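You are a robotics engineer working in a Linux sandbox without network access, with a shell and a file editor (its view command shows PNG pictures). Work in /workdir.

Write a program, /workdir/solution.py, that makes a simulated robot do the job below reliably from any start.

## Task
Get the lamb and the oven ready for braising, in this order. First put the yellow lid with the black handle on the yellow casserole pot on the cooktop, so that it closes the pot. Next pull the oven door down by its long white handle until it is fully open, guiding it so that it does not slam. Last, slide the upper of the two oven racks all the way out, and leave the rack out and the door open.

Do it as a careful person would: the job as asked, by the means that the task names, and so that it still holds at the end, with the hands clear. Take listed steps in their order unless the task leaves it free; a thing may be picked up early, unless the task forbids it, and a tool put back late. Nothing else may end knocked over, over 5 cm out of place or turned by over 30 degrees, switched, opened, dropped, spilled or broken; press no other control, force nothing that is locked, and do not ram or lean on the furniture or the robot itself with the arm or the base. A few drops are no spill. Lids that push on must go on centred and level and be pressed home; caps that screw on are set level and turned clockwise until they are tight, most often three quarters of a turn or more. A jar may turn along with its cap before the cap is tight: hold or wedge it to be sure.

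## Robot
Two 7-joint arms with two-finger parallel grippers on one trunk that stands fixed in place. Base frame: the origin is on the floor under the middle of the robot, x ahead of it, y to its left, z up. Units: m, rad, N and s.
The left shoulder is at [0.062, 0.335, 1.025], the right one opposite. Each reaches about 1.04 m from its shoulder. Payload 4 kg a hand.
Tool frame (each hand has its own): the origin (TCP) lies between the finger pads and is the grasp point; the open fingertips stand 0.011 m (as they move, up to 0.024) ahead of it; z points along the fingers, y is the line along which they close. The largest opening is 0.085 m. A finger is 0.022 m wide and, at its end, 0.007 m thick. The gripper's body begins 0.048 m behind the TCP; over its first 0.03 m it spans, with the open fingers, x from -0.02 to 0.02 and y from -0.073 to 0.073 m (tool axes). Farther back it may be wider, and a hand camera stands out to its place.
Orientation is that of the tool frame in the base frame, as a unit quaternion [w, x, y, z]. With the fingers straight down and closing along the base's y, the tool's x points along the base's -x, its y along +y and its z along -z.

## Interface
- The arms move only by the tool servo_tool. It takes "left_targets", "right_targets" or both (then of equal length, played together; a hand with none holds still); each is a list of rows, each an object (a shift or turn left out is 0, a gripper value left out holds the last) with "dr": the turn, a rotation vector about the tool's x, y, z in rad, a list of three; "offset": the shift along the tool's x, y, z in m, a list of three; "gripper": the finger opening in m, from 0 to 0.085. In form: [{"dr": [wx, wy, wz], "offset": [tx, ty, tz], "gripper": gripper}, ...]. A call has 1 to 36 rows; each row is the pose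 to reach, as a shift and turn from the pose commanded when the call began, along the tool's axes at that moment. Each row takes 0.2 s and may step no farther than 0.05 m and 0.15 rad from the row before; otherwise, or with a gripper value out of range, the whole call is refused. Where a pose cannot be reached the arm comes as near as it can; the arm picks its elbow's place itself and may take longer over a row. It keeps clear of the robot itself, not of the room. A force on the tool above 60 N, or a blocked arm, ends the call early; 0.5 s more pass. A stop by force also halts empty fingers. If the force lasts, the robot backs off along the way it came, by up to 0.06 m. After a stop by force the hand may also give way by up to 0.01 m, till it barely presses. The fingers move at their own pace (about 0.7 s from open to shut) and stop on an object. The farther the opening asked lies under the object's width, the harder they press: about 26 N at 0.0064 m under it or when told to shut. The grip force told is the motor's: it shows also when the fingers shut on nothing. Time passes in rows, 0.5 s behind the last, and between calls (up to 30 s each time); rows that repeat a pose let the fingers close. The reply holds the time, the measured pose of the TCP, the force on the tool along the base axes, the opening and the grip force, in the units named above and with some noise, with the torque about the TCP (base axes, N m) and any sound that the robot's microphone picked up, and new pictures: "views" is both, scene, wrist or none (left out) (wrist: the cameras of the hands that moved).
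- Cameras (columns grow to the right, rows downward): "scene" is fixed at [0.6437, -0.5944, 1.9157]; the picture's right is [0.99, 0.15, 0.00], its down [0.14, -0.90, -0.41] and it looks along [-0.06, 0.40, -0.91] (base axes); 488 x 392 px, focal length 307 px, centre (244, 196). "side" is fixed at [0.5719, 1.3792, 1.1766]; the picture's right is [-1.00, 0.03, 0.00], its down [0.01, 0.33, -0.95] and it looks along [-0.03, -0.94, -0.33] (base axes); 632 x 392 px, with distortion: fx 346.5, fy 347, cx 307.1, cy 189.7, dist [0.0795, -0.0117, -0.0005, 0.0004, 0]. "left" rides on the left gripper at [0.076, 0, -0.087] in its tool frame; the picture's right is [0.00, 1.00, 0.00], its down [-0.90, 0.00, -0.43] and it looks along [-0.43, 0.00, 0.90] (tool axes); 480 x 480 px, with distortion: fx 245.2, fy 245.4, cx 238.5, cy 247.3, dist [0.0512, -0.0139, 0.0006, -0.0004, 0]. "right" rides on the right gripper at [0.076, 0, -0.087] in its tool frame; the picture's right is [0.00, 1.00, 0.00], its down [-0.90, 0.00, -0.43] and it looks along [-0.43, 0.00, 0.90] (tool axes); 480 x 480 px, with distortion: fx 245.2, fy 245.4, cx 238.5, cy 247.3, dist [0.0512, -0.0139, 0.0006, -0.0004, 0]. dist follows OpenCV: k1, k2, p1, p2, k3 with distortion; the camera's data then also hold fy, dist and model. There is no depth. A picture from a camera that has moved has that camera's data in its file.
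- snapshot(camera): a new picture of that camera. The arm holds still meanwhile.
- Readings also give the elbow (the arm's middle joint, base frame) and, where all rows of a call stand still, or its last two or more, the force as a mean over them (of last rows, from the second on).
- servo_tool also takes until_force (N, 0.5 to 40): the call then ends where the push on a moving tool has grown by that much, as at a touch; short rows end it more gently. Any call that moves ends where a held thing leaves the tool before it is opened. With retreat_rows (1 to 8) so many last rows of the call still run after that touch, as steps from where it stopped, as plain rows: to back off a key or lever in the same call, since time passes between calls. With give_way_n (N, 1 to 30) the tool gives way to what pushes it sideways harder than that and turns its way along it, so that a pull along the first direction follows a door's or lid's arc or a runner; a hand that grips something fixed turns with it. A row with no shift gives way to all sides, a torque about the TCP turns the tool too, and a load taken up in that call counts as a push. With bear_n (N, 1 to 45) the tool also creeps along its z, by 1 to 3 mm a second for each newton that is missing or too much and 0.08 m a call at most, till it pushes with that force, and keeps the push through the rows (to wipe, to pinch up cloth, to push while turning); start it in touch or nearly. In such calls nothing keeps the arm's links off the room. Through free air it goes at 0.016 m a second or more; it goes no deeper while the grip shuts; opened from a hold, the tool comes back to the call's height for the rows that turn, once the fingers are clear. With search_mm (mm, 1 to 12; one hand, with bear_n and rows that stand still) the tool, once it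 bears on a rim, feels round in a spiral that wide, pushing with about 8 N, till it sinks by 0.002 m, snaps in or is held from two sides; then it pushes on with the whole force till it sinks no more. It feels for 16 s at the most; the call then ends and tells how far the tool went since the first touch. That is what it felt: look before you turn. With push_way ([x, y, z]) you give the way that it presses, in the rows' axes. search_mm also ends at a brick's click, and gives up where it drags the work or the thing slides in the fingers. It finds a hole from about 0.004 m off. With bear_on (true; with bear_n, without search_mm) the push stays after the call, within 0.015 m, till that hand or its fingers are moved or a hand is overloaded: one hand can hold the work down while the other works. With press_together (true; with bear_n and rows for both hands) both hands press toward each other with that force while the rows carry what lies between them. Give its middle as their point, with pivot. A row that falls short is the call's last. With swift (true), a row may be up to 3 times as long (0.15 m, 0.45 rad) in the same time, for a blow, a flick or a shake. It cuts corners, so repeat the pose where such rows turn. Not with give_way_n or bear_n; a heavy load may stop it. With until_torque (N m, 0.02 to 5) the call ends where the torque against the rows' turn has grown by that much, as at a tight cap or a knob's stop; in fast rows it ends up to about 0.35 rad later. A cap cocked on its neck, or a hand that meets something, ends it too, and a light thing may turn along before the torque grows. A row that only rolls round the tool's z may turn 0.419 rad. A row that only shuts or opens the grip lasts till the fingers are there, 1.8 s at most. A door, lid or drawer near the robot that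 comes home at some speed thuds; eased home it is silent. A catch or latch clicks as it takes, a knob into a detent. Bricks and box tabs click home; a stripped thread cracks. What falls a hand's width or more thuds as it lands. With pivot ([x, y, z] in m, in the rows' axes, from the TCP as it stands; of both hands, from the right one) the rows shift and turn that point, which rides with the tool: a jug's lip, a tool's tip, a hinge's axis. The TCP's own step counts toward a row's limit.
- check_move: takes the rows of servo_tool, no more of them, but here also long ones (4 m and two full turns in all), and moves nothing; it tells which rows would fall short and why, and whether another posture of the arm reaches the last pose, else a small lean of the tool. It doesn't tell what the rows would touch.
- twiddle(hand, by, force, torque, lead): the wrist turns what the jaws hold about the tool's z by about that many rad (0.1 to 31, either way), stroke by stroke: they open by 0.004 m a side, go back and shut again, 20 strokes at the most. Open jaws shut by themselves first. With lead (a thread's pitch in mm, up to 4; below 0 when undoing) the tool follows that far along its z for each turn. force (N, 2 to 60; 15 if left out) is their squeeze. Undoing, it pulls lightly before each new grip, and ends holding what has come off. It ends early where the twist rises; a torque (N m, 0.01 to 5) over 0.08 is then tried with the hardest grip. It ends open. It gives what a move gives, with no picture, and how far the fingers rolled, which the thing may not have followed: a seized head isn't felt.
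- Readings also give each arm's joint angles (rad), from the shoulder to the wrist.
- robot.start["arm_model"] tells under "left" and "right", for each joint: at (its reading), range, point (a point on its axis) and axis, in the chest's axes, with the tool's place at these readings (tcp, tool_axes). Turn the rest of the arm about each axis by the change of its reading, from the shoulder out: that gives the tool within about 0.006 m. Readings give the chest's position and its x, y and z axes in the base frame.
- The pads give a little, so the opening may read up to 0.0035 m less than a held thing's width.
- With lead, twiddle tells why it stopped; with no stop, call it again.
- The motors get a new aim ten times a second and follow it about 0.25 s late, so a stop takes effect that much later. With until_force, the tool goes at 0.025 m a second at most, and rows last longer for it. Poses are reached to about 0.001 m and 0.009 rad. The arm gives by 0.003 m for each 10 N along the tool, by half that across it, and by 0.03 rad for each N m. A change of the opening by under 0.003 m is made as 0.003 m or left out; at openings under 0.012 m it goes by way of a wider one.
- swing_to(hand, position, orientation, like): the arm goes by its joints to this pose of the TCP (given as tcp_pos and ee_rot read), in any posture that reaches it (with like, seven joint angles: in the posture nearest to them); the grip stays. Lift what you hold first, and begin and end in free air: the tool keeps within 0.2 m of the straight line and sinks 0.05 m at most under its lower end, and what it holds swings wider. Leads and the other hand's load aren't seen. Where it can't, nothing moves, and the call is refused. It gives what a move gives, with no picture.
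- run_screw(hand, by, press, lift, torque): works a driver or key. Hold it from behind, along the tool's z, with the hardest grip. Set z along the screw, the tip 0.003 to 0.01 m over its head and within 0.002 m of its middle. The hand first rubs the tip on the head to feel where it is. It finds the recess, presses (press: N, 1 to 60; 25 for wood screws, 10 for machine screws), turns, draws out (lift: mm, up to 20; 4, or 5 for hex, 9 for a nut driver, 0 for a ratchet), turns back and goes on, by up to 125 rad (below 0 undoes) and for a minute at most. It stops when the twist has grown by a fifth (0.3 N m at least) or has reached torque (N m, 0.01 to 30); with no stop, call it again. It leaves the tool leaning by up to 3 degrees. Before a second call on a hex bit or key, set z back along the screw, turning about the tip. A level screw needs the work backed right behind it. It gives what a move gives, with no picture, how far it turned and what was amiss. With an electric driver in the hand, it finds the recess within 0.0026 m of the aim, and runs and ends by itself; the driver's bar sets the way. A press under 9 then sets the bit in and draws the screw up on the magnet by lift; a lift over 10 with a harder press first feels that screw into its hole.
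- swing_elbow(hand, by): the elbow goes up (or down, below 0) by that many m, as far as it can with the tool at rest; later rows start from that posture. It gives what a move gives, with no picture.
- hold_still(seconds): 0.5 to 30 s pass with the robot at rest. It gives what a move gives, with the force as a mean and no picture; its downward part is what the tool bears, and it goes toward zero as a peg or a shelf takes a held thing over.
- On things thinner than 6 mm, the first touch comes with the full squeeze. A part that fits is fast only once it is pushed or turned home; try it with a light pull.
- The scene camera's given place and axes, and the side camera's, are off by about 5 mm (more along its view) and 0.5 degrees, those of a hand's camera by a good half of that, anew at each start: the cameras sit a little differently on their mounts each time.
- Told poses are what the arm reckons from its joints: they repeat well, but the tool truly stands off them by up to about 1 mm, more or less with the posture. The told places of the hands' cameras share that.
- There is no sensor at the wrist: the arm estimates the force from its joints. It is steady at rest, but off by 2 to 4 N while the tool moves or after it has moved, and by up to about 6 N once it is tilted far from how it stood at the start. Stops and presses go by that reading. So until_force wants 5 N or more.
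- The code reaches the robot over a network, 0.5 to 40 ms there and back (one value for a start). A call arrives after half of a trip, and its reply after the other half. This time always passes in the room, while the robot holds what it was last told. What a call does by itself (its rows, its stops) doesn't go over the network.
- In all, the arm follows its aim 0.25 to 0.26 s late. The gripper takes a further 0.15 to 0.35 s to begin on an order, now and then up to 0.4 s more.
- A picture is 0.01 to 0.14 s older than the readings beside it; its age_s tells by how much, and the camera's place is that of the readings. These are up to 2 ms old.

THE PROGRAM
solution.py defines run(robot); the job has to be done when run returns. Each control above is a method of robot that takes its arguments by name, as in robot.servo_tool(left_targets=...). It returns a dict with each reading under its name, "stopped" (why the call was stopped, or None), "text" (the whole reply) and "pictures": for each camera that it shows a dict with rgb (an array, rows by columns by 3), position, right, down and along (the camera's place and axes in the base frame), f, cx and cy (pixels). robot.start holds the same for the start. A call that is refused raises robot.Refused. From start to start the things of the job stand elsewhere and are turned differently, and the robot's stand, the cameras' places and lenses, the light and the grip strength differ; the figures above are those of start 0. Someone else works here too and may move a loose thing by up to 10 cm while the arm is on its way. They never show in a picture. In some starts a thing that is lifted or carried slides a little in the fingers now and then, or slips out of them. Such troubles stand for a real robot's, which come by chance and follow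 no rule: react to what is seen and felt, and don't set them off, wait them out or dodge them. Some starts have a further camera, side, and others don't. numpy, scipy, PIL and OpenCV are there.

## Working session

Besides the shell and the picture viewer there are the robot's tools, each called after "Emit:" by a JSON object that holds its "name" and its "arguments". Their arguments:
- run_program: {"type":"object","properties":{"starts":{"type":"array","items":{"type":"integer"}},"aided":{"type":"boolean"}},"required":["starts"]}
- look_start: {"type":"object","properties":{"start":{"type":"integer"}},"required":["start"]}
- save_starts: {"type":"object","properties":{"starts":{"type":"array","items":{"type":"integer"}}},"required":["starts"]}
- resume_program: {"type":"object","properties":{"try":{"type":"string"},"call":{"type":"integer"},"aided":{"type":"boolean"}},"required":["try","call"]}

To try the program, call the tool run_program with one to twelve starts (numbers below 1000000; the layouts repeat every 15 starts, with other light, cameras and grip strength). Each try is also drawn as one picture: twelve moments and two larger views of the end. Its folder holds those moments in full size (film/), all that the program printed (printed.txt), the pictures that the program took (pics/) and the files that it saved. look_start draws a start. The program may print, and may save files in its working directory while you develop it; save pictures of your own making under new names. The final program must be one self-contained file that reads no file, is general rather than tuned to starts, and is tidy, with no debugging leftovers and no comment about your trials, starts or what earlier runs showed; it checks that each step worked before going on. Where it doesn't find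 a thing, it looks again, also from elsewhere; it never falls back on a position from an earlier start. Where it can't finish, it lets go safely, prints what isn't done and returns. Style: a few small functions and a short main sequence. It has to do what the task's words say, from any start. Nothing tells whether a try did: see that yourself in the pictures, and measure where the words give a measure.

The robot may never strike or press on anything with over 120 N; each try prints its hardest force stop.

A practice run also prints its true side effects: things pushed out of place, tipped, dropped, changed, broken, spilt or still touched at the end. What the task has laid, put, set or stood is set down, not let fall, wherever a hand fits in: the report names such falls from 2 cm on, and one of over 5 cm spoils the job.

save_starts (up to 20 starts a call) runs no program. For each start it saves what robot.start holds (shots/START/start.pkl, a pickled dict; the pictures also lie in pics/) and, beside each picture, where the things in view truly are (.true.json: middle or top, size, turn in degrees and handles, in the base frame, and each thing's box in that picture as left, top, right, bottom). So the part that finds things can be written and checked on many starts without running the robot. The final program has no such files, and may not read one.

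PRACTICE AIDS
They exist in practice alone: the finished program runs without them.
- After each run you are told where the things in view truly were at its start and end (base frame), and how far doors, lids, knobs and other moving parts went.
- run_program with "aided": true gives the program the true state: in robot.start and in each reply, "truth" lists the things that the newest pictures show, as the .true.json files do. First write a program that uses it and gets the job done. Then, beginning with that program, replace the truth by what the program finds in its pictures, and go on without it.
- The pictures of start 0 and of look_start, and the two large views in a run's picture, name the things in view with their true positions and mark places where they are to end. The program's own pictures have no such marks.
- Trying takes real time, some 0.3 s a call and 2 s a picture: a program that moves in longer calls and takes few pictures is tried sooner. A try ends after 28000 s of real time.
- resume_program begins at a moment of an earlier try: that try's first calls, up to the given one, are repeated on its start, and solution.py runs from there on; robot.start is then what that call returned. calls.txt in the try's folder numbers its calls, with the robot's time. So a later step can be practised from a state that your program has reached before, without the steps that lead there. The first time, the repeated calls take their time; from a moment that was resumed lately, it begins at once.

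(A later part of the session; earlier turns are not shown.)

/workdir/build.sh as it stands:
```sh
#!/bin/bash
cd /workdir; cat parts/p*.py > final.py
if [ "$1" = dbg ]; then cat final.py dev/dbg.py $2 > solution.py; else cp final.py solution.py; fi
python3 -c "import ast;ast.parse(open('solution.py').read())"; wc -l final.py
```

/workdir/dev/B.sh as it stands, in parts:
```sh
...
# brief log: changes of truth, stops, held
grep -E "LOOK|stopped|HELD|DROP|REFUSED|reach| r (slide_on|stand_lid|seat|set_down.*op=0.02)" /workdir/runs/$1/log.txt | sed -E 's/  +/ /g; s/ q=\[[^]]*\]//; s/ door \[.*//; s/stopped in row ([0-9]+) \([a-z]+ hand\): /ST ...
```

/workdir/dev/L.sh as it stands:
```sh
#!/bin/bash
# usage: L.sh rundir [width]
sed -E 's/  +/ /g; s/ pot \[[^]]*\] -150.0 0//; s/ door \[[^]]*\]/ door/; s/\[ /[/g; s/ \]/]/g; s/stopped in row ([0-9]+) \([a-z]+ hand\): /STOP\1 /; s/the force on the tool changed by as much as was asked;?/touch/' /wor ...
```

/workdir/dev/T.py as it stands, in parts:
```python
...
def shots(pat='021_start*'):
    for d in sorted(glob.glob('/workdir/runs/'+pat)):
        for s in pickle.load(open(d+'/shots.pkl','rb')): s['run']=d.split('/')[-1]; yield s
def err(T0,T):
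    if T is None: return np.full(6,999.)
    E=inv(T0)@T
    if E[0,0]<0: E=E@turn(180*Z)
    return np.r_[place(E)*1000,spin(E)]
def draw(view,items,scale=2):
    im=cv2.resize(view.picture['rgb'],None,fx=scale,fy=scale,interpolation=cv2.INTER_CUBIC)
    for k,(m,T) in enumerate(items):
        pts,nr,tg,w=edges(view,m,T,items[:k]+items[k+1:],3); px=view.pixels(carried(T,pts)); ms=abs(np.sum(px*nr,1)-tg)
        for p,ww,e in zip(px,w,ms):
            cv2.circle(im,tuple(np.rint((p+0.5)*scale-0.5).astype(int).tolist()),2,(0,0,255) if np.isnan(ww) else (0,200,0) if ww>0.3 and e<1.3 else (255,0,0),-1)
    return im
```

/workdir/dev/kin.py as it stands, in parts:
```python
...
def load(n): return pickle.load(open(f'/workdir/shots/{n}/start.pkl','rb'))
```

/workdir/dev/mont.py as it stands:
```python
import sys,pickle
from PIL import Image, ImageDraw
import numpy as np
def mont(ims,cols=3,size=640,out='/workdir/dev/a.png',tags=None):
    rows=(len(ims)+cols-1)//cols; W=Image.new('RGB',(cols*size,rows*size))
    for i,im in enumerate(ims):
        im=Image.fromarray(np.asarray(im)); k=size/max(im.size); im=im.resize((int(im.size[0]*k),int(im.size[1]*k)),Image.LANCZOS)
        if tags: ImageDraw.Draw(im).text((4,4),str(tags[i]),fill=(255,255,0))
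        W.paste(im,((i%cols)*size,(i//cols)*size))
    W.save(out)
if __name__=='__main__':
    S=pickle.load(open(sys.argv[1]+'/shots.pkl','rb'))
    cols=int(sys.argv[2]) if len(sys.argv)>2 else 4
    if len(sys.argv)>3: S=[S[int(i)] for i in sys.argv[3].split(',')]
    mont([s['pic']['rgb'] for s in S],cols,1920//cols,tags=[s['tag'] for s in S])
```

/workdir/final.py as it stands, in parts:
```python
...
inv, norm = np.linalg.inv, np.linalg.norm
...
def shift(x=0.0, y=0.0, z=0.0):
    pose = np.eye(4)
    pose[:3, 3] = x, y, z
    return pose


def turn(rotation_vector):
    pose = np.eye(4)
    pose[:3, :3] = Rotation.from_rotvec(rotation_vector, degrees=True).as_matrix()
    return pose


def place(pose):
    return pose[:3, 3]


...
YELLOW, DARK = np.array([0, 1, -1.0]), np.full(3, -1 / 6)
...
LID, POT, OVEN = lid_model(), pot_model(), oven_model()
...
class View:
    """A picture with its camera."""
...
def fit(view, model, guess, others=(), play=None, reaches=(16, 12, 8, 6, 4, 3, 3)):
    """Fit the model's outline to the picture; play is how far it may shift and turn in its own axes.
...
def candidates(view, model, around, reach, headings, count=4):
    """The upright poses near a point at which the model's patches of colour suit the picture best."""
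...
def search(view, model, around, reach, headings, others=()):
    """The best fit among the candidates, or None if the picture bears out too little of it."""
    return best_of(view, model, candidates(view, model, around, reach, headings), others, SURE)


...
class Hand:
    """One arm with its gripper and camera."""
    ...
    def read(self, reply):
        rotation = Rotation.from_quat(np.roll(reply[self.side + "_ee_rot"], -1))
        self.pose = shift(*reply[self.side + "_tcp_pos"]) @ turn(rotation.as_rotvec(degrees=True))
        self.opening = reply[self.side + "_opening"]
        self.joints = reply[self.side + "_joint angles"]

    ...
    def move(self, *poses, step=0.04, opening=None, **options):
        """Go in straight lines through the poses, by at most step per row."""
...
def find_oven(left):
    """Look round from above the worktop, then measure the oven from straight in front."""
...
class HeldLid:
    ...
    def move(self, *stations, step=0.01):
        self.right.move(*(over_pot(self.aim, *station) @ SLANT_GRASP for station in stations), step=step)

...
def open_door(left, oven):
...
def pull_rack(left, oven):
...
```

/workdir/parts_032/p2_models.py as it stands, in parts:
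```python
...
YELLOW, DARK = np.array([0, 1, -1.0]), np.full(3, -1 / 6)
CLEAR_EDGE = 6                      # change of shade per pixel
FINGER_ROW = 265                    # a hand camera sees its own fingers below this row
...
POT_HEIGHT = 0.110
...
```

```bash
cd /workdir; cp final.py good_036.py; cat > dev/x4.py <<'E'

# ---- experiment: door and rack alone, with a wrong oven pose
import os as _os
def run(robot):
    left = Hand(robot, "left")
    n=int(_os.getcwd().split('start')[-1]) if 'start' in _os.getcwd() else -1
    out,yaw={0:(0.008,0),1:(-0.008,0),2:(0.016,0),3:(-0.016,0),4:(0,1.5),5:(0.03,0)}[n]
    tr=robot.start['truth']; tr=tr['things'] if isinstance(tr,dict) else tr
    d=next(t for t in tr if t['name']=='oven door'); a=-np.array(d['axis'])
    true=shift(d['pivot'][0],d['pivot'][1])@turn(np.degrees(np.arctan2(a[1],a[0]))*Z)
    oven=find_oven(left); print('seen error',place(inv(true)@oven),'injected',out,yaw)
    oven=true@shift(0,out)@turn(yaw*Z)
    try:
        open_door(left,oven); pull_rack(left,oven); left.move(shift(z=0.2) @ left.aim); print('done')
    except Failed as e: print('FAILED',e)
E
./build.sh dbg dev/x4.py; head -3 runs/035_start13/printed.txt; python3 - <<'E'
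import pickle
s=pickle.load(open('/workdir/shots/0/start.pkl','rb')); print(s.keys())
E
```

```text
750 final.py
Starting over with the lid: the lid has slid too far in the fingers
Done: the pot is closed, the door is open and the upper rack is out.
dict_keys(['stopped', 'text', 'time_s', 'left_tcp_pos', 'left_ee_rot', 'left_contact_force', 'left_torque', 'left_opening', 'left_grasp_force', 'left_joint angles', 'left_elbow', 'right_tcp_pos', 'right_ee_rot', 'right_contact_force', 'right_torque', 'right_opening', 'right_grasp_force', 'right_joint angles', 'right_elbow', 'chest position', 'chest axes', 'pictures', 'arm_model'])
```

Emit:
{"name": "run_program", "arguments": {"starts": [0,1], "aided": true}}

```text
start 0: the program ran to its end; ended at 97 s after 31 calls; force stops 0; side effects: none; picture: runs/037_start0/film.png
truly, at the start (base frame, m): casserole lid middle [0.435, -0.354, 0.952], turned 27.0 degrees; casserole pot middle [0.922, -0.38, 0.97], turned -150.0 degrees; oven door middle [0.834, 0.057, 0.516], turned to -0.0 degrees (shut 0.0, open 88.0); front right burner knob middle [0.597, -0.144, 0.848], turned to 0.0 degrees (shut 0.0, open 190.0)
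truly, at the end (base frame, m): casserole lid middle [0.435, -0.354, 0.952], turned 27.0 degrees; casserole pot middle [0.922, -0.38, 0.97], turned -150.0 degrees; oven door middle [0.628, 0.262, 0.263], turned to 88.0 degrees (shut 0.0, open 88.0); upper oven rack middle [0.84, 0.051, 0.596], slid to 0.2698 (shut 0.0, open 0.27); oven dial middle [0.816, 0.075, 0.848], turned to 0.0 degrees (shut 0.0, open 240.0); back right burner knob middle [0.667, -0.073, 0.848], turned to 0.0 degrees (shut 0.0, open 190.0); front right burner knob middle [0.597, -0.144, 0.848], turned to 0.0 degrees (shut 0.0, open 190.0); back left burner knob middle [0.964, 0.224, 0.848], turned to 0.0 degrees (shut 0.0, open 190.0)
truly, parts that move: oven door turns from 0 (shut) to 88 (open) degrees: -0 at the start, -0 to 88 on the way, 88 at the end; front right burner knob turns from 0 (shut) to 190 (open) degrees: 0 at the start, 0 to 0 on the way, 0 at the end; oven dial turns from 0 (shut) to 240 (open) degrees: 0 at the start, 0 to 0 on the way, 0 at the end; back right burner knob turns from 0 (shut) to 190 (open) degrees: 0 at the start, 0 to 0 on the way, 0 at the end; back left burner knob turns from 0 (shut) to 190 (open) degrees: 0 at the start, 0 to 0 on the way, 0 at the end; front left burner knob turns from 0 (shut) to 190 (open) degrees: 0 at the start, 0 to 0 on the way, 0 at the end; upper oven rack slides from 0 (shut) to 270 (open) mm: 0 at the start, 0 to 269.8 on the way, 269.8 at the end; lower oven rack slides from 0 (shut) to 270 (open) mm: 0 at the start, 0 to 0 on the way, 0 at the end
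seen error [-0.0006 -0.0021  0.    ] injected 0.008 0
done

start 1: the program ran to its end; ended at 95 s after 31 calls; force stops 0; side effects: none; picture: runs/037_start1/film.png
truly, at the start (base frame, m): casserole lid middle [0.302, -0.441, 0.952], turned 33.0 degrees; casserole pot middle [0.958, -0.345, 0.97], turned -150.0 degrees; oven door middle [0.869, 0.092, 0.516], turned to -0.0 degrees (shut 0.0, open 88.0); front right burner knob middle [0.632, -0.109, 0.848], turned to 0.0 degrees (shut 0.0, open 190.0)
truly, at the end (base frame, m): casserole lid middle [0.302, -0.441, 0.952], turned 33.0 degrees; casserole pot middle [0.958, -0.345, 0.97], turned -150.0 degrees; oven door middle [0.663, 0.298, 0.263], turned to 88.0 degrees (shut 0.0, open 88.0); upper oven rack middle [0.875, 0.087, 0.596], slid to 0.27 (shut 0.0, open 0.27); oven dial middle [0.851, 0.111, 0.848], turned to 0.0 degrees (shut 0.0, open 240.0); back right burner knob middle [0.703, -0.038, 0.848], turned to 0.0 degrees (shut 0.0, open 190.0); front right burner knob middle [0.632, -0.109, 0.848], turned to 0.0 degrees (shut 0.0, open 190.0); back left burner knob middle [1.0, 0.259, 0.848], turned to 0.0 degrees (shut 0.0, open 190.0)
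truly, parts that move: oven door turns from 0 (shut) to 88 (open) degrees: -0 at the start, -0 to 88 on the way, 88 at the end; front right burner knob turns from 0 (shut) to 190 (open) degrees: 0 at the start, 0 to 0 on the way, 0 at the end; oven dial turns from 0 (shut) to 240 (open) degrees: 0 at the start, 0 to 0 on the way, 0 at the end; back right burner knob turns from 0 (shut) to 190 (open) degrees: 0 at the start, 0 to 0 on the way, 0 at the end; back left burner knob turns from 0 (shut) to 190 (open) degrees: 0 at the start, 0 to 0 on the way, 0 at the end; front left burner knob turns from 0 (shut) to 190 (open) degrees: 0 at the start, 0 to 0 on the way, 0 at the end; upper oven rack slides from 0 (shut) to 270 (open) mm: 0 at the start, 0 to 270 on the way, 270 at the end; lower oven rack slides from 0 (shut) to 270 (open) mm: 0 at the start, 0 to 0 on the way, 0 at the end
seen error [-0.0077  0.0008  0.    ] injected -0.008 0
done
```

Emit:
{"name": "run_program", "arguments": {"starts": [2,3,5], "aided": true}}

```text
start 2: the program ran to its end; ended at 96 s after 31 calls; force stops 0; side effects: none; picture: runs/038_start2/film.png
truly, at the start (base frame, m): casserole lid middle [0.444, -0.477, 0.952], turned 148.0 degrees; casserole pot middle [0.958, -0.345, 0.97], turned -150.0 degrees; oven door middle [0.869, 0.092, 0.516], turned to -0.0 degrees (shut 0.0, open 88.0)
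truly, at the end (base frame, m): casserole lid middle [0.444, -0.477, 0.952], turned 148.0 degrees; casserole pot middle [0.958, -0.345, 0.97], turned -150.0 degrees; oven door middle [0.663, 0.298, 0.263], turned to 88.0 degrees (shut 0.0, open 88.0); upper oven rack middle [0.875, 0.087, 0.596], slid to 0.27 (shut 0.0, open 0.27); oven dial middle [0.851, 0.111, 0.848], turned to 0.0 degrees (shut 0.0, open 240.0); back right burner knob middle [0.703, -0.038, 0.848], turned to 0.0 degrees (shut 0.0, open 190.0); front right burner knob middle [0.632, -0.109, 0.848], turned to 0.0 degrees (shut 0.0, open 190.0); back left burner knob middle [1.0, 0.259, 0.848], turned to 0.0 degrees (shut 0.0, open 190.0)
truly, parts that move: oven door turns from 0 (shut) to 88 (open) degrees: -0 at the start, -0 to 88 on the way, 88 at the end; oven dial turns from 0 (shut) to 240 (open) degrees: 0 at the start, 0 to 0 on the way, 0 at the end; back left burner knob turns from 0 (shut) to 190 (open) degrees: 0 at the start, 0 to 0 on the way, 0 at the end; back right burner knob turns from 0 (shut) to 190 (open) degrees: 0 at the start, 0 to 0 on the way, 0 at the end; front right burner knob turns from 0 (shut) to 190 (open) degrees: 0 at the start, 0 to 0 on the way, 0 at the end; front left burner knob turns from 0 (shut) to 190 (open) degrees: 0 at the start, 0 to 0 on the way, 0 at the end; upper oven rack slides from 0 (shut) to 270 (open) mm: 0 at the start, 0 to 270 on the way, 270 at the end; lower oven rack slides from 0 (shut) to 270 (open) mm: 0 at the start, 0 to 0 on the way, 0 at the end
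seen error [ 0.0001 -0.0036  0.    ] injected 0.016 0
done

start 3: the program ran to its end; ended at 94 s after 31 calls; force stops 0; side effects: none; picture: runs/038_start3/film.png
truly, at the start (base frame, m): casserole lid middle [0.488, -0.479, 0.952], turned -161.0 degrees; casserole pot middle [0.922, -0.38, 0.97], turned -150.0 degrees; oven door middle [0.834, 0.057, 0.516], turned to -0.0 degrees (shut 0.0, open 88.0); front right burner knob middle [0.597, -0.144, 0.848], turned to 0.0 degrees (shut 0.0, open 190.0)
truly, at the end (base frame, m): casserole lid middle [0.488, -0.479, 0.952], turned -161.0 degrees; casserole pot middle [0.922, -0.38, 0.97], turned -150.0 degrees; oven door middle [0.628, 0.263, 0.263], turned to 88.0 degrees (shut 0.0, open 88.0); upper oven rack middle [0.84, 0.051, 0.596], slid to 0.27 (shut 0.0, open 0.27); oven dial middle [0.816, 0.075, 0.848], turned to 0.0 degrees (shut 0.0, open 240.0); back right burner knob middle [0.667, -0.073, 0.848], turned to 0.0 degrees (shut 0.0, open 190.0); front right burner knob middle [0.597, -0.144, 0.848], turned to 0.0 degrees (shut 0.0, open 190.0); back left burner knob middle [0.964, 0.224, 0.848], turned to 0.0 degrees (shut 0.0, open 190.0)
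truly, parts that move: oven door turns from 0 (shut) to 88 (open) degrees: -0 at the start, -0 to 88 on the way, 88 at the end; front right burner knob turns from 0 (shut) to 190 (open) degrees: 0 at the start, 0 to 0 on the way, 0 at the end; oven dial turns from 0 (shut) to 240 (open) degrees: 0 at the start, 0 to 0 on the way, 0 at the end; back right burner knob turns from 0 (shut) to 190 (open) degrees: 0 at the start, 0 to 0 on the way, 0 at the end; back left burner knob turns from 0 (shut) to 190 (open) degrees: 0 at the start, 0 to 0 on the way, 0 at the end; front left burner knob turns from 0 (shut) to 190 (open) degrees: 0 at the start, 0 to 0 on the way, 0 at the end; upper oven rack slides from 0 (shut) to 270 (open) mm: 0 at the start, 0 to 270 on the way, 270 at the end; lower oven rack slides from 0 (shut) to 270 (open) mm: 0 at the start, 0 to 0 on the way, 0 at the end
seen error [-0.0083  0.0028  0.    ] injected -0.016 0
done

start 5: the program ran to its end; ended at 83 s after 30 calls; force stops 0; side effects: none; picture: runs/038_start5/film.png
truly, at the start (base frame, m): casserole lid middle [0.454, -0.287, 0.952], turned 55.0 degrees; casserole pot middle [0.922, -0.38, 0.97], turned -150.0 degrees; oven door middle [0.834, 0.057, 0.516], turned to -0.0 degrees (shut 0.0, open 88.0); front right burner knob middle [0.597, -0.144, 0.848], turned to 0.0 degrees (shut 0.0, open 190.0)
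truly, at the end (base frame, m): casserole lid middle [0.454, -0.287, 0.952], turned 55.0 degrees; casserole pot middle [0.922, -0.38, 0.97], turned -150.0 degrees; oven door middle [0.834, 0.057, 0.516], turned to -0.0 degrees (shut 0.0, open 88.0); front right burner knob middle [0.597, -0.144, 0.848], turned to 0.0 degrees (shut 0.0, open 190.0)
truly, parts that move: oven door turns from 0 (shut) to 88 (open) degrees: -0 at the start, -0 to -0 on the way, -0 at the end; front right burner knob turns from 0 (shut) to 190 (open) degrees: 0 at the start, 0 to 0 on the way, 0 at the end; oven dial turns from 0 (shut) to 240 (open) degrees: 0 at the start, 0 to 0 on the way, 0 at the end; back right burner knob turns from 0 (shut) to 190 (open) degrees: 0 at the start, 0 to 0 on the way, 0 at the end; back left burner knob turns from 0 (shut) to 190 (open) degrees: 0 at the start, 0 to 0 on the way, 0 at the end; front left burner knob turns from 0 (shut) to 190 (open) degrees: 0 at the start, 0 to 0 on the way, 0 at the end
seen error [-0.007   0.0001  0.    ] injected 0.03 0
Starting over with the door: stopped in row 1 (left hand): the held thing left the tool; the commanded pose is now the measured one
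Starting over with the door: the left fingers shut to 0.000 m, not to 0.023 m
Starting over with the door: the left fingers shut to 0.000 m, not to 0.023 m
FAILED the door did not come fully open
```

```bash
cd /workdir; for r in 037_start0 037_start1 038_start2 038_start3 038_start5; do echo == $r; dev/L.sh $r 250 | grep -v -E "find_oven|^ oven" | sed -E 's/ q=\[[^]]*\]//; s/ lid \[[^]]*\] [-0-9.]+ [0-9]+//; s/; the commanded.*//; s/rack \[[^]]*\]/rack/' | cut -c1-160 | grep -E "pull_door|ease_door|LOOK|pull_rack|sound|STOP" | head -${N:-28}; done
```

```text
== 037_start0
 23.1 l pull_door p=[0.6315 0.2173 0.9236] F=[0.6 0.2 0.7] op=0.0853 g0 
 24.6 l pull_door p=[0.7259 0.1221 0.79] F=[-0.7 0.3 0.2] op=0.0504 g0 
 27.5 l pull_door p=[0.7557 0.0925 0.7472] F=[0.5 0.5 1.1] op=0.0504 g0 
 28.9 l pull_door p=[0.7583 0.0901 0.752] F=[2.8 -1.4 4.7] op=0.0216 g26 
 36.6 l pull_door p=[0.4825 0.3648 0.4929] F=[-1. 1.6 1.7] op=0.0216 g26 
 37.8 l pull_door p=[0.4705 0.377 0.4594] F=[0.5 -0.7 1.9] op=0.0216 g26 
 45.5 l pull_door p=[0.4468 0.4019 0.3824] F=[-0.4 -0.1 -2.8] op=0.0603 g0 
 50.6 l pull_door p=[0.4212 0.4272 0.2455] F=[-0.5 1.1 -2.] op=0.0195 g0 
 56.7 l pull_door p=[0.3727 0.4766 0.2594] F=[0.6 -0.1 0.] op=0.0195 g0 
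 59.6 l ease_door_home p=[0.4301 0.4177 0.4292] F=[0.1 0.8 1.8] op=0.0195 g0 
 65.1 l ease_door_home p=[0.4136 0.435 0.3203] F=[0. 1.3 2.4] op=0.0195 g0 STOP25 touch the 
 66.6 l ease_door_home p=[0.4139 0.4337 0.4707] F=[0.5 1.1 1.] op=0.0195 g0 
 LOOK 2 left find_upper_rack door 88.0 rack 0.0
 LOOK 3 left find_upper_rack door 88.0 rack 0.0
 73.8 l pull_rack p=[0.7434 0.0097 0.5928] F=[1.3 1.2 1.3] op=0.0504 g0 
 77.2 l pull_rack p=[0.7932 -0.0406 0.5926] F=[0.8 1.6 1.7] op=0.0504 g0 
 78.7 l pull_rack p=[0.7941 -0.0407 0.5965] F=[-0.8 1.4 4.3] op=0.0081 g25 
 86.5 l pull_rack p=[0.6687 0.0844 0.596] F=[3.9 -0.5 4.4] op=0.0081 g26 
 91.6 l pull_rack p=[0.6016 0.1505 0.5961] F=[0.2 1.4 4.2] op=0.0081 g26 STOP23 touch the 
 92.3 l pull_rack p=[0.6008 0.1514 0.596] F=[2.9 -0.2 5.] op=0.0081 g26 
== 037_start1
 22.8 l pull_door p=[0.6778 0.2417 0.9236] F=[0.1 -0.6 -0.6] op=0.0851 g0 
 24.3 l pull_door p=[0.772 0.1479 0.7897] F=[0.2 0.1 -0.9] op=0.0504 g0 
 27.4 l pull_door p=[0.8022 0.1179 0.7475] F=[0.3 -1.5 -0.6] op=0.0504 g0 
 29.2 l pull_door p=[0.8 0.1208 0.7439] F=[-4.2 1.2 -0.4] op=0.0212 g30 
 37.0 l pull_door p=[0.5285 0.3928 0.4947] F=[-3.1 2.1 -0.4] op=0.0212 g30 
 38.1 l pull_door p=[0.5156 0.4054 0.46] F=[-2.1 3.4 -0.8] op=0.0212 g30 
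 46.3 l pull_door p=[0.4894 0.4299 0.3819] F=[-2.9 2.2 -4.9] op=0.0612 g0 
 50.6 l pull_door p=[0.4665 0.4557 0.2464] F=[-2.3 3.3 -1.5] op=0.0196 g0 
 56.0 l pull_door p=[0.4188 0.5037 0.2612] F=[-0.5 -0.9 -1.5] op=0.0196 g0 
 58.2 l ease_door_home p=[0.4771 0.4443 0.4296] F=[0.6 0.2 -0.9] op=0.0196 g0 
 63.8 l ease_door_home p=[0.4612 0.4612 0.3202] F=[-0.3 -1.1 1.] op=0.0196 g0 STOP25 touch the 
 65.1 l ease_door_home p=[0.4609 0.4602 0.4703] F=[0.5 0.4 -0.6] op=0.0196 g0 
 LOOK 2 left find_upper_rack door 88.0 rack 0.0
 LOOK 3 left find_upper_rack door 88.0 rack 0.0
 71.6 l pull_rack p=[0.7855 0.0334 0.588] F=[2.2 -1.4 -1.4] op=0.0499 g0 
 74.9 l pull_rack p=[0.8341 -0.0165 0.5878] F=[0.9 -0.8 -1.8] op=0.0499 g0 
 76.2 l pull_rack p=[0.8371 -0.0173 0.5959] F=[-1.3 0. 6.6] op=0.008 g30 
 83.9 l pull_rack p=[0.7131 0.1069 0.5964] F=[3.6 -5. 6.9] op=0.008 g30 
 89.0 l pull_rack p=[0.6466 0.1736 0.5965] F=[4.5 -2.8 -2.1] op=0.008 g30 STOP23 touch the 
 89.7 l pull_rack p=[0.6463 0.1738 0.5965] F=[9.5 -6.1 -4.2] op=0.008 g29 
== 038_start2
 22.9 l pull_door p=[0.661 0.2592 0.9241] F=[1. 1.1 -2.1] op=0.0852 g0 
 24.4 l pull_door p=[0.7553 0.1631 0.7891] F=[-0.3 1.5 -0.3] op=0.0503 g0 
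 27.4 l pull_door p=[0.785 0.1328 0.747] F=[1. 1.7 -0.5] op=0.0503 g0 
 28.7 l pull_door p=[0.7897 0.1296 0.7567] F=[6.2 -1.8 5.] op=0.0219 g21 
 37.2 l pull_door p=[0.5136 0.4059 0.4934] F=[-0.2 0.3 -0.8] op=0.0216 g22 
 38.3 l pull_door p=[0.5016 0.4178 0.4606] F=[1.2 -1.1 0.8] op=0.0219 g22 
 46.0 l pull_door p=[0.4771 0.4446 0.3835] F=[0.9 1.1 -3.6] op=0.0609 g0 
 51.1 l pull_door p=[0.4519 0.4693 0.2455] F=[-1.2 0.7 -1.3] op=0.0196 g0 
 56.4 l pull_door p=[0.402 0.5191 0.2595] F=[0.2 1.1 -0.9] op=0.0196 g0 
 58.5 l ease_door_home p=[0.4609 0.4594 0.4279] F=[-0.3 1.2 -1.2] op=0.0196 g0 
 64.1 l ease_door_home p=[0.4438 0.4764 0.3191] F=[0.1 1.7 -0.3] op=0.0192 g0 STOP25 touch the 
 65.4 l ease_door_home p=[0.4445 0.4759 0.4687] F=[0.4 0.7 -0.7] op=0.0196 g0 
 LOOK 2 left find_upper_rack door 88.0 rack 0.0
 LOOK 3 left find_upper_rack door 88.0 rack 0.0
 72.0 l pull_rack p=[0.77 0.0516 0.5982] F=[1.6 1.8 -0.4] op=0.0503 g0 
 75.3 l pull_rack p=[0.8195 0.0017 0.5986] F=[0.9 2.6 -0.4] op=0.0503 g0 
 77.6 l pull_rack p=[0.8186 0.0017 0.5959] F=[2.1 3.5 -3.9] op=0.008 g22 
 85.3 l pull_rack p=[0.6944 0.1258 0.5962] F=[1.6 1.6 -7.8] op=0.008 g21 
 90.4 l pull_rack p=[0.6278 0.1921 0.5961] F=[0.5 0.8 -0.7] op=0.008 g22 STOP23 touch the 
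 91.1 l pull_rack p=[0.6266 0.1934 0.5964] F=[3.4 -0.6 -0.7] op=0.008 g22 
== 038_start3
 22.6 l pull_door p=[0.6479 0.2007 0.924] F=[-0.8 2.3 -2.] op=0.0851 g0 
 24.2 l pull_door p=[0.7436 0.1052 0.7896] F=[-0.3 1. -1.1] op=0.0503 g0 
 27.2 l pull_door p=[0.7727 0.0755 0.748] F=[-4.5 4.3 0.7] op=0.0503 g0 
 28.5 l pull_door p=[0.7681 0.0821 0.7381] F=[-9.7 9. -0.9] op=0.0218 g42 
 36.2 l pull_door p=[0.4991 0.3505 0.4953] F=[-4.7 12.1 0.6] op=0.0241 g40 
 37.3 l pull_door p=[0.4863 0.3631 0.4602] F=[-4.3 12.1 0.8] op=0.0248 g38 
 45.1 l pull_door p=[0.4624 0.3827 0.3818] F=[-0.3 2.3 -4.8] op=0.0607 g0 
 49.4 l pull_door p=[0.4303 0.4134 0.2467] F=[-11. 14.1 1.8] op=0.0196 g0 
 54.7 l pull_door p=[0.3883 0.4562 0.259] F=[1.1 1.8 -1.3] op=0.0196 g0 
 57.0 l ease_door_home p=[0.4477 0.3983 0.4284] F=[0.1 1.5 -1.7] op=0.0196 g0 
 62.5 l ease_door_home p=[0.4299 0.415 0.3192] F=[-0.9 1.4 1.6] op=0.0196 g0 STOP25 touch the 
 63.8 l ease_door_home p=[0.4309 0.4147 0.4693] F=[-0.9 1.2 -1.4] op=0.0196 g0 
 LOOK 2 left find_upper_rack door 88.0 rack 0.0
 LOOK 3 left find_upper_rack door 88.0 rack 0.0
 70.2 l pull_rack p=[0.7587 -0.0069 0.589] F=[-0.7 6. -1.8] op=0.05 g0 
 73.5 l pull_rack p=[0.808 -0.0559 0.589] F=[-1.3 3.7 -2.2] op=0.05 g0 
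 75.0 l pull_rack p=[0.8095 -0.056 0.5949] F=[-4.8 6.7 4.] op=0.0081 g43 
 82.8 l pull_rack p=[0.686 0.0674 0.5952] F=[2.2 2.6 6.3] op=0.0081 g43 
 87.8 l pull_rack p=[0.619 0.1342 0.5954] F=[1.3 2.1 -0.7] op=0.0081 g42 STOP23 touch the 
 88.5 l pull_rack p=[0.6187 0.1345 0.5954] F=[5.8 -2.7 -3.] op=0.0081 g43 
== 038_start5
 22.5 l pull_door p=[0.6151 0.2326 0.9237] F=[-2. 0.5 1.7] op=0.0853 g0 
 24.0 l pull_door p=[0.7107 0.1376 0.7884] F=[-0.5 0.2 0.] op=0.0504 g0 
 26.9 l pull_door p=[0.7409 0.1087 0.7497] F=[-2.4 3. 3.5] op=0.0508 g2 
 28.5 l pull_door p=[0.741 0.1084 0.7466] F=[-0.9 0.1 1.2] op=0.0 g24 STOP1 the held thing left the tool
 LOOK 2 left door_angle door -0.0
 45.8 l pull_door p=[0.605 0.2445 0.9194] F=[-1.6 1.2 0.4] op=0.0504 g0 
 47.3 l pull_door p=[0.7009 0.146 0.7874] F=[-1.7 -0.4 0.3] op=0.0504 g0 
 50.3 l pull_door p=[0.7312 0.1159 0.7468] F=[-0.7 0.3 1.7] op=0.0504 g0 
 51.8 l pull_door p=[0.7312 0.1164 0.7465] F=[-1.1 0.5 1.1] op=0.0 g22 
 LOOK 3 left door_angle door -0.0
 68.4 l pull_door p=[0.6048 0.2447 0.92] F=[-0.5 -0.1 1.2] op=0.05 g0 
 70.0 l pull_door p=[0.7003 0.1471 0.7859] F=[-2.1 0.2 0.8] op=0.05 g0 
 72.9 l pull_door p=[0.7299 0.117 0.7442] F=[-1.8 0.7 0.7] op=0.05 g0 
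 74.6 l pull_door p=[0.7298 0.117 0.7441] F=[-1.8 0.8 0.6] op=0.0 g24 
 LOOK 4 left door_angle door -0.0
```

```bash
cd /workdir; cat > dev/M.py <<'E'
import re,glob,sys,numpy as np
D={}
for d in sorted(sum((glob.glob('/workdir/runs/'+p) for p in sys.argv[1:]),[])):
    try: log=open(d+'/log.txt').read().split('\n')
    except: continue
    for l in log:
        m=re.search(r'LOOK (\d+) (\w+) (\w+)',l)
        if m: n,cam,tag=m.groups()
        m=re.match(r'\s+(lid|pot|oven) \[[^\]]*\] \S+ \S+ \[([^\]]*)\] (\S+)',l)
        if m: D.setdefault((tag,cam,m[1],m[3]),[]).append((float(m[2].split()[0]),d.split('/')[-1]+':'+n))
for k,v in sorted(D.items()):
    v.sort(); s=np.array([a for a,_ in v]); ok=[x for x in v if x[0]>=float(k[3])]; bad=[x for x in v if x[0]<float(k[3])]
    print(k,len(v),'med %.2f'%np.median(s),'lowest ok',ok[:3],'missed',len(bad),bad[-3:])
E
python3 dev/M.py '03[1245]*' '03[78]*' | cut -c1-330
```

```text
('_so2', 'left', 'lid', '0.3') 6 med 0.74 lowest ok [(0.72, '034_start8:41'), (0.73, '034_start8:49'), (0.73, '034_start8:73')] missed 0 []
('_so2', 'left', 'pot', '0.45') 6 med 0.77 lowest ok [(0.66, '034_start8:79'), (0.74, '034_start8:49'), (0.76, '034_start8:41')] missed 0 []
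('advance_lid', 'left', 'lid', '0.3') 37 med 0.57 lowest ok [(0.38, '032_start13:40'), (0.42, '032_start13:70'), (0.43, '035_start20:12')] missed 1 [(0.11, '032_start13:82')]
('advance_lid', 'left', 'pot', '0.45') 37 med 0.82 lowest ok [(0.67, '034_start8:72'), (0.68, '034_start8:56'), (0.68, '034_start8:64')] missed 0 []
('bring_to_pot', 'right', 'lid', '0.3') 58 med 0.56 lowest ok [(0.46, '031_start58:15'), (0.47, '031_start10:11'), (0.47, '031_start10:13')] missed 0 []
('bring_to_pot', 'right', 'pot', '0.45') 9 med 0.89 lowest ok [(0.66, '031_start13:13'), (0.85, '031_start11:13'), (0.88, '031_start58:17')] missed 0 []
('close_pot', 'left', 'lid', '0.3') 86 med 0.90 lowest ok [(0.3, '032_start13:120'), (0.3, '032_start13:124'), (0.3, '035_start17:4')] missed 12 [(0.16, '032_start13:128'), (0.18, '032_start4:4'), (0.18, '035_start19:4')]
('close_pot', 'left', 'pot', '0.45') 86 med 0.84 lowest ok [(0.63, '034_start8:52'), (0.64, '034_start8:60'), (0.7, '032_start10:15')] missed 0 []
('door_angle', 'left', 'oven', '0.7') 3 med 1.00 lowest ok [(1.0, '038_start5:2'), (1.0, '038_start5:3'), (1.0, '038_start5:4')] missed 0 []
('find_lid', 'right', 'lid', '0.7') 183 med 0.94 lowest ok [(0.72, '035_start13:20'), (0.78, '031_start13:53'), (0.78, '035_start20:4')] missed 25 [(0.51, '032_start13:126'), (0.56, '032_start13:93'), (0.66, '031_start13:20')]
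('find_lid', 'scene', 'lid', '0.7') 25 med 0.71 lowest ok [(0.7, '034_start8:59'), (0.71, '032_start13:115'), (0.71, '032_start13:123')] missed 11 [(0.6, '032_start13:43'), (0.67, '034_start8:35'), (0.68, '034_start8:43')]
('find_oven', 'left', 'oven', '0.7') 60 med 1.00 lowest ok [(0.89, '031_start14:0'), (0.89, '035_start16:0'), (0.92, '031_start10:0')] missed 0 []
('find_pot', 'left', 'pot', '0.7') 26 med 0.83 lowest ok [(0.71, '031_start10:2'), (0.74, '032_start10:2'), (0.74, '034_start8:2')] missed 1 [(0.66, '035_start20:2')]
('seat', 'left', 'lid', '0.3') 9 med 0.74 lowest ok [(0.54, '035_start13:19'), (0.64, '035_start22:14'), (0.7, '032_start5:14')] missed 0 []
('seat', 'left', 'pot', '0.45') 9 med 0.88 lowest ok [(0.68, '032_start10:29'), (0.8, '034_start8:87'), (0.83, '032_start5:14')] missed 0 []
('slide_on', 'left', 'lid', '0.3') 29 med 0.74 lowest ok [(0.61, '035_start13:18'), (0.7, '032_start11:13'), (0.7, '032_start4:13')] missed 0 []
('slide_on', 'left', 'pot', '0.45') 29 med 0.81 lowest ok [(0.6, '032_start10:27'), (0.68, '032_start10:28'), (0.69, '032_start11:12')] missed 0 []
('take_lid', 'right', 'lid', '0.45') 317 med 0.95 lowest ok [(0.48, '032_start13:134'), (0.52, '031_start13:24'), (0.53, '031_start13:23')] missed 4 [(0.23, '032_start13:121'), (0.23, '032_start13:125'), (0.42, '032_start13:117')]
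('watch', 'left', 'lid', '0.3') 160 med 0.81 lowest ok [(0.31, '031_start13:42'), (0.32, '031_start13:47'), (0.35, '031_start13:19')] missed 8 [(0.11, '031_start11:4'), (0.18, '031_start4:4'), (0.22, '031_start14:4')]
('watch', 'left', 'pot', '0.45') 160 med 0.85 lowest ok [(0.48, '031_start10:16'), (0.6, '031_start5:75'), (0.63, '031_start5:61')] missed 0 []
```

```bash
cd /workdir; cat > dev/c5.py <<'E'
exec(open('/workdir/dev/T.py').read())
ims=[]
for run,k in (('035_start20',2),('031_start10',2),('035_start20',3),('031_start10',16)):
    s=list(shots(run))[k]; v=View(s['pic'],True)
    t=next(t for t in s['truth'] if t['name']=='casserole pot'); T=shift(*t['centre'][:2],0.917)@turn(30*Z)
    P,sh=fit(v,POT,T); print(run,k,s['tag'],sh,err(T,P))
    ims.append(draw(v,[(POT,P)],2)[:540,160:800])
im=np.vstack([np.hstack(ims[:2]),np.hstack(ims[2:])]); cv2.imwrite('dev/a.png',im[...,::-1])
E
python3 dev/c5.py
```

```text
035_start20 2 find_pot 0.7692307692307693 [ 2.9  0.5  2.9 -0.1  0.   0.6]
031_start10 2 find_pot 0.7272727272727273 [ 6.   1.2 -4.4  0.1 -0.2 -0.3]
035_start20 3 find_pot 0.8309859154929577 [ 1.6  2.4  1.2 -0.1  0.   0.7]
031_start10 16 watch 0.31958762886597936 [ 1.6  0.9 -3.6  0.1 -0.  -1.4]
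```

View /workdir/dev/a.png

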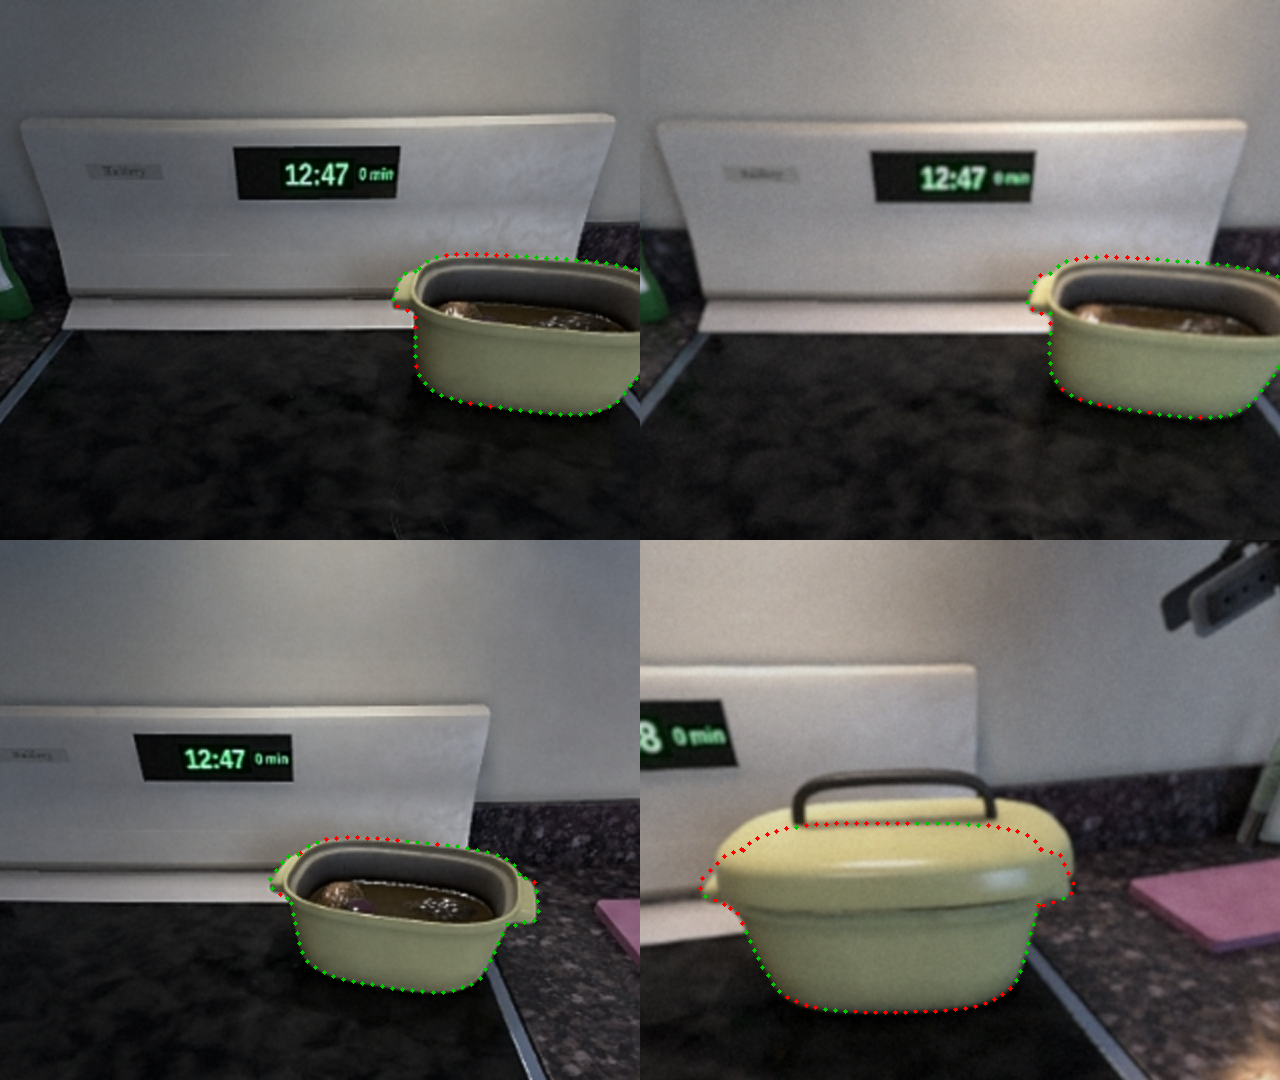

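```bash
cd /workdir; cat > dev/c6.py <<'E'
exec(open('/workdir/dev/T.py').read())
S=[]
for pat in ('031_start*','032_start[45]','032_start1[01]','035_start*'):
    n={}
    for i,s in enumerate(shots(pat)):
        T={t['name']:t for t in s['truth']}
        if 'casserole lid' not in T: continue
        l=T['casserole lid']; p=T.get('casserole pot')
        if l.get('tilt',0)>1: continue
        L=shift(*l['centre'][:2],l['centre'][2]-0.037)@turn(((l['yaw']+90)%180-90)*Z)
        P=shift(*p['centre'][:2],0.916)@turn(((p['yaw']+90)%180-90)*Z) if p else None
        on=l['centre'][2]>1.05 and l['centre'][2]<1.065
        kind=None
        if s['cam']=='left' and s['tag']=='find_pot': kind='pot1'
        elif s['cam']=='left' and s['tag'] in('watch','close_pot') and p: kind='closed' if on else 'potw'
        elif s['cam']=='right' and s['tag']=='find_lid' and p: kind='lidon' if on else 'lidw'
        elif s['cam']=='right' and s['tag']=='take_lid' and not on: kind='take'
        if kind is None or n.get((s['run'],kind),0)>=1: continue
        n[(s['run'],kind)]=1
        S.append((kind,s,L,P))
print(len(S))
def degrade(pic,mode):
    p=dict(pic); im=p['rgb'].astype(np.float32)
    if mode: im=cv2.GaussianBlur(im,(0,0),0.8)*0.8+np.random.default_rng(0).normal(0,2,im.shape)
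    p['rgb']=np.clip(im,0,255).astype(np.uint8); return p
for name,ce,col in (('base',6,(0,1,-1)),('ce4',4,(0,1,-1)),('ce3',3,(0,1,-1)),('col.9',5,(0,1,-0.9)),('rg',4,(0.3,0.7,-0.95))):
  CLEAR_EDGE=ce; YELLOW[:]=col
  for mode in (0,1):
    R={}; E={}; F=[]
    rng=np.random.default_rng(1)
    for kind,s,L,P in S:
        v=View(degrade(s['pic'],mode),True)
        jobs={'pot1':[(POT,P,[])],'potw':[(POT,P,[(LID,L)])],'closed':[(POT,P,[(LID,L)]),(LID,L,[(POT,P)])]}.get(kind,[(LID,L,[(POT,P)] if P is not None else [])])
        for m,T,o in jobs:
            Q,sh=fit(v,m,T@shift(0.004,0.003),o); k=kind+('L' if m is LID else 'P'); R.setdefault(k,[]).append(sh); E.setdefault(k,[]).append(err(T,Q)[:3])
        if kind in('lidw','pot1') and mode==0:
            m=LID if kind=='lidw' else POT; T=L if kind=='lidw' else P
            for g in candidates(v,m,place(T),0.5,np.arange(0,180,10),4):
                Q,sh=fit(v,m,g)
                if norm(place(Q)-place(T))>0.06: F.append(sh)
    print(name,mode,' '.join('%s %.2f/%.2f e%.1f'%(k,min(r),np.median(r),np.sqrt((np.array(E[k])**2).sum(1).mean())) for k,r in sorted(R.items())),'false',np.sort(F)[-3:].round(2)*100)
E
time python3 dev/c6.py
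```

```text
129
base 0 closedL 0.56/0.85 e5.7 closedP 0.66/0.86 e4.3 lidonL 0.68/0.91 e4.7 lidwL 0.20/0.94 e4.8 pot1P 0.70/0.83 e5.5 potwP 0.70/0.82 e4.6 takeL 0.80/0.94 e4.7 false [34. 34. 35.]
base 1 closedL 0.52/0.82 e5.6 closedP 0.31/0.58 e4.3 lidonL 0.66/0.86 e4.7 lidwL 0.20/0.91 e4.8 pot1P 0.40/0.58 e6.0 potwP 0.36/0.54 e4.3 takeL 0.74/0.90 e4.7 false []
ce4 0 closedL 0.54/0.91 e5.7 closedP 0.82/0.88 e4.4 lidonL 0.73/0.91 e4.8 lidwL 0.20/0.95 e4.8 pot1P 0.86/0.89 e5.6 potwP 0.82/0.85 e4.7 takeL 0.82/0.95 e4.7 false [38. 38. 39.]
ce4 1 closedL 0.54/0.90 e5.7 closedP 0.61/0.80 e4.4 lidonL 0.67/0.91 e4.8 lidwL 0.17/0.94 e4.7 pot1P 0.71/0.82 e5.9 potwP 0.70/0.78 e4.5 takeL 0.79/0.94 e4.7 false []
ce3 0 closedL 0.55/0.91 e5.7 closedP 0.81/0.89 e4.4 lidonL 0.75/0.91 e4.8 lidwL 0.20/0.95 e4.8 pot1P 0.86/0.90 e5.6 potwP 0.82/0.85 e4.7 takeL 0.83/0.95 e4.7 false [38. 38. 39.]
ce3 1 closedL 0.56/0.88 e5.6 closedP 0.69/0.85 e4.5 lidonL 0.67/0.91 e4.8 lidwL 0.18/0.94 e4.7 pot1P 0.75/0.85 e5.9 potwP 0.75/0.81 e4.7 takeL 0.81/0.94 e4.7 false []
col.9 0 closedL 0.56/0.89 e5.6 closedP 0.76/0.83 e4.4 lidonL 0.73/0.91 e4.8 lidwL 0.20/0.95 e4.7 pot1P 0.77/0.83 e5.4 potwP 0.73/0.82 e4.6 takeL 0.83/0.95 e4.7 false [35. 35. 36.]
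col.9 1 closedL 0.53/0.88 e5.6 closedP 0.73/0.81 e4.4 lidonL 0.70/0.89 e4.8 lidwL 0.20/0.95 e4.7 pot1P 0.65/0.73 e5.6 potwP 0.62/0.68 e4.4 takeL 0.78/0.93 e4.7 false []
rg 0 closedL 0.55/0.88 e5.7 closedP 0.76/0.83 e4.4 lidonL 0.73/0.91 e4.7 lidwL 0.20/0.95 e4.7 pot1P 0.82/0.87 e5.5 potwP 0.81/0.83 e4.7 takeL 0.79/0.95 e4.7 false [37. 37. 39.]
rg 1 closedL 0.56/0.86 e5.6 closedP 0.69/0.81 e4.4 lidonL 0.69/0.91 e4.7 lidwL 0.20/0.94 e4.7 pot1P 0.68/0.80 e5.7 potwP 0.71/0.78 e4.6 takeL 0.77/0.94 e4.7 false []
real	1m40.355s
user	1m39.888s
sys	0m0.424s
```

```bash
cd /workdir; sed -i 's/^CLEAR_EDGE = 6 /CLEAR_EDGE = 3 /' parts/p2_models.py; cat > dev/c7.py <<'E'
exec(open('/workdir/dev/T.py').read())
def over_pot(pot, along=0.0, across=0.0, above=0.0, twist=-10): return pot @ shift(along, across, POT_HEIGHT + above) @ turn(twist * Z)
R={}
for pat in ('031_start*','032_start[45]','032_start1[01]','035_start*','034*','033*'):
    n={}
    for i,s in enumerate(shots(pat)):
        T={t['name']:t for t in s['truth']}
        if 'casserole lid' not in T or 'casserole pot' not in T: continue
        l=T['casserole lid']; p=T['casserole pot']; P=shift(*p['centre'][:2],0.916)@turn(((p['yaw']+90)%180-90)*Z)
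        d=norm(np.array(l['centre'][:2])-p['centre'][:2]); state='seated' if d<0.008 and l['centre'][2]<1.061 else 'absent' if d>0.3 else 'lean' if l.get('tilt',0)>15 else None
        if state is None or s['tag'] not in('find_lid','watch','close_pot'): continue
        k=(s['cam'],state)
        if n.get((s['run'],k),0)>=2: continue
        n[(s['run'],k)]=n.get((s['run'],k),0)+1
        v=View(s['pic'],s['cam']!='scene')
        if s['cam']=='left': G=[over_pot(P,twist=0,above=-0.004)]; play=(0.01, 0.006, 0.01, 1, 4, 2)
        else:
            play=None; G=[over_pot(P,twist=0)]+[over_pot(P, a, c, -0.045) @ turn(-28 * Y) for a in (-0.25, -0.21, -0.17, -0.135) for c in (0, 0.04)]
            if state=='absent': G+=[g for h in (0,0.055,0.11) for g in candidates(v,LID,place(P)*(1,1,0)+(0.915+h)*Z,0.1,np.arange(0,180,10),1)]
        res=[fit(v,LID,g,[(POT,P)],play) for g in G]
        if state=='absent': res=[r for r in res if norm(place(r[0])[:2]-l['centre'][:2])>0.05]
        R.setdefault(k,[]).append((round(max(r[1] for r in res),2),s['run'][:3]+s['run'][9:]+':'+str(i)))
for k,r in sorted(R.items()): r.sort(); print(k,len(r),[(float(a),b) for a,b in (r[-4:] if k[1]=='absent' else r[:5])],np.median([a for a,_ in r]))
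E
time python3 dev/c7.py
```

```text
('left', 'absent') 48 [(0.43, '03519:87'), (0.43, '03519:91'), (0.44, '03113:205'), (0.44, '0315:302')] 0.405
('left', 'lean') 4 [(0.14, '0348:37'), (0.35, '0348:29'), (0.36, '0335:31'), (0.38, '0335:22')] 0.355
('left', 'seated') 22 [(0.37, '03113:258'), (0.57, '03513:21'), (0.61, '03113:260'), (0.88, '03158:470'), (0.88, '03517:62')] 0.92
('right', 'absent') 48 [(0.24, '03113:200'), (0.24, '03518:72'), (0.26, '0317:480'), (0.29, '03513:3')] 0.2
('right', 'lean') 4 [(0.41, '0348:27'), (0.45, '0348:34'), (0.93, '0335:30'), (0.94, '0335:21')] 0.6900000000000001
('right', 'seated') 21 [(0.75, '03513:20'), (0.87, '03110:39'), (0.87, '03211:48'), (0.87, '03520:117'), (0.88, '03210:30')] 0.92
('scene', 'absent') 3 [(0.4, '0318:496'), (0.4, '0348:4'), (0.56, '03516:28')] 0.4
('scene', 'lean') 4 [(0.7, '0348:35'), (0.76, '0348:28'), (0.97, '0335:36'), (1.0, '0335:43')] 0.865
real	0m42.839s
user	0m42.517s
sys	0m0.368s
```

```bash
cd /workdir; cat > dev/c5.py <<'E'
exec(open('/workdir/dev/T.py').read())
ims=[]
for run,k in (('035_start13',20),('035_start13',21)):
    s=list(shots(run))[k]; v=View(s['pic'],True)
    t=next(t for t in s['truth'] if t['name']=='casserole pot'); T=shift(*t['centre'][:2],0.917)@turn(30*Z); L0=T@shift(z=0.106)
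    P,sh=fit(v,POT,T,[(LID,L0)]); L,sl=fit(v,LID,L0,[(POT,P)]); print(run,k,s['tag'],sh,sl,err(T,P),err(L0,L))
    ims.append(draw(v,[(POT,P),(LID,L)],2)[:640,160:800])
im=np.hstack(ims); cv2.imwrite('dev/a.png',im[...,::-1])
E
python3 dev/c5.py
```

```text
035_start13 20 find_lid 0.0 0.7521367521367521 [0. 0. 0. 0. 0. 0.] [ 3.8 -5.5  0.1 -0.  -1.2 -0. ]
035_start13 21 close_pot 0.9482758620689655 0.6145833333333334 [ 1.2 -7.8  1.4  0.  -0.   0.5] [ 1.9 -7.2  1.6  7.9  3.1 -5.4]
```

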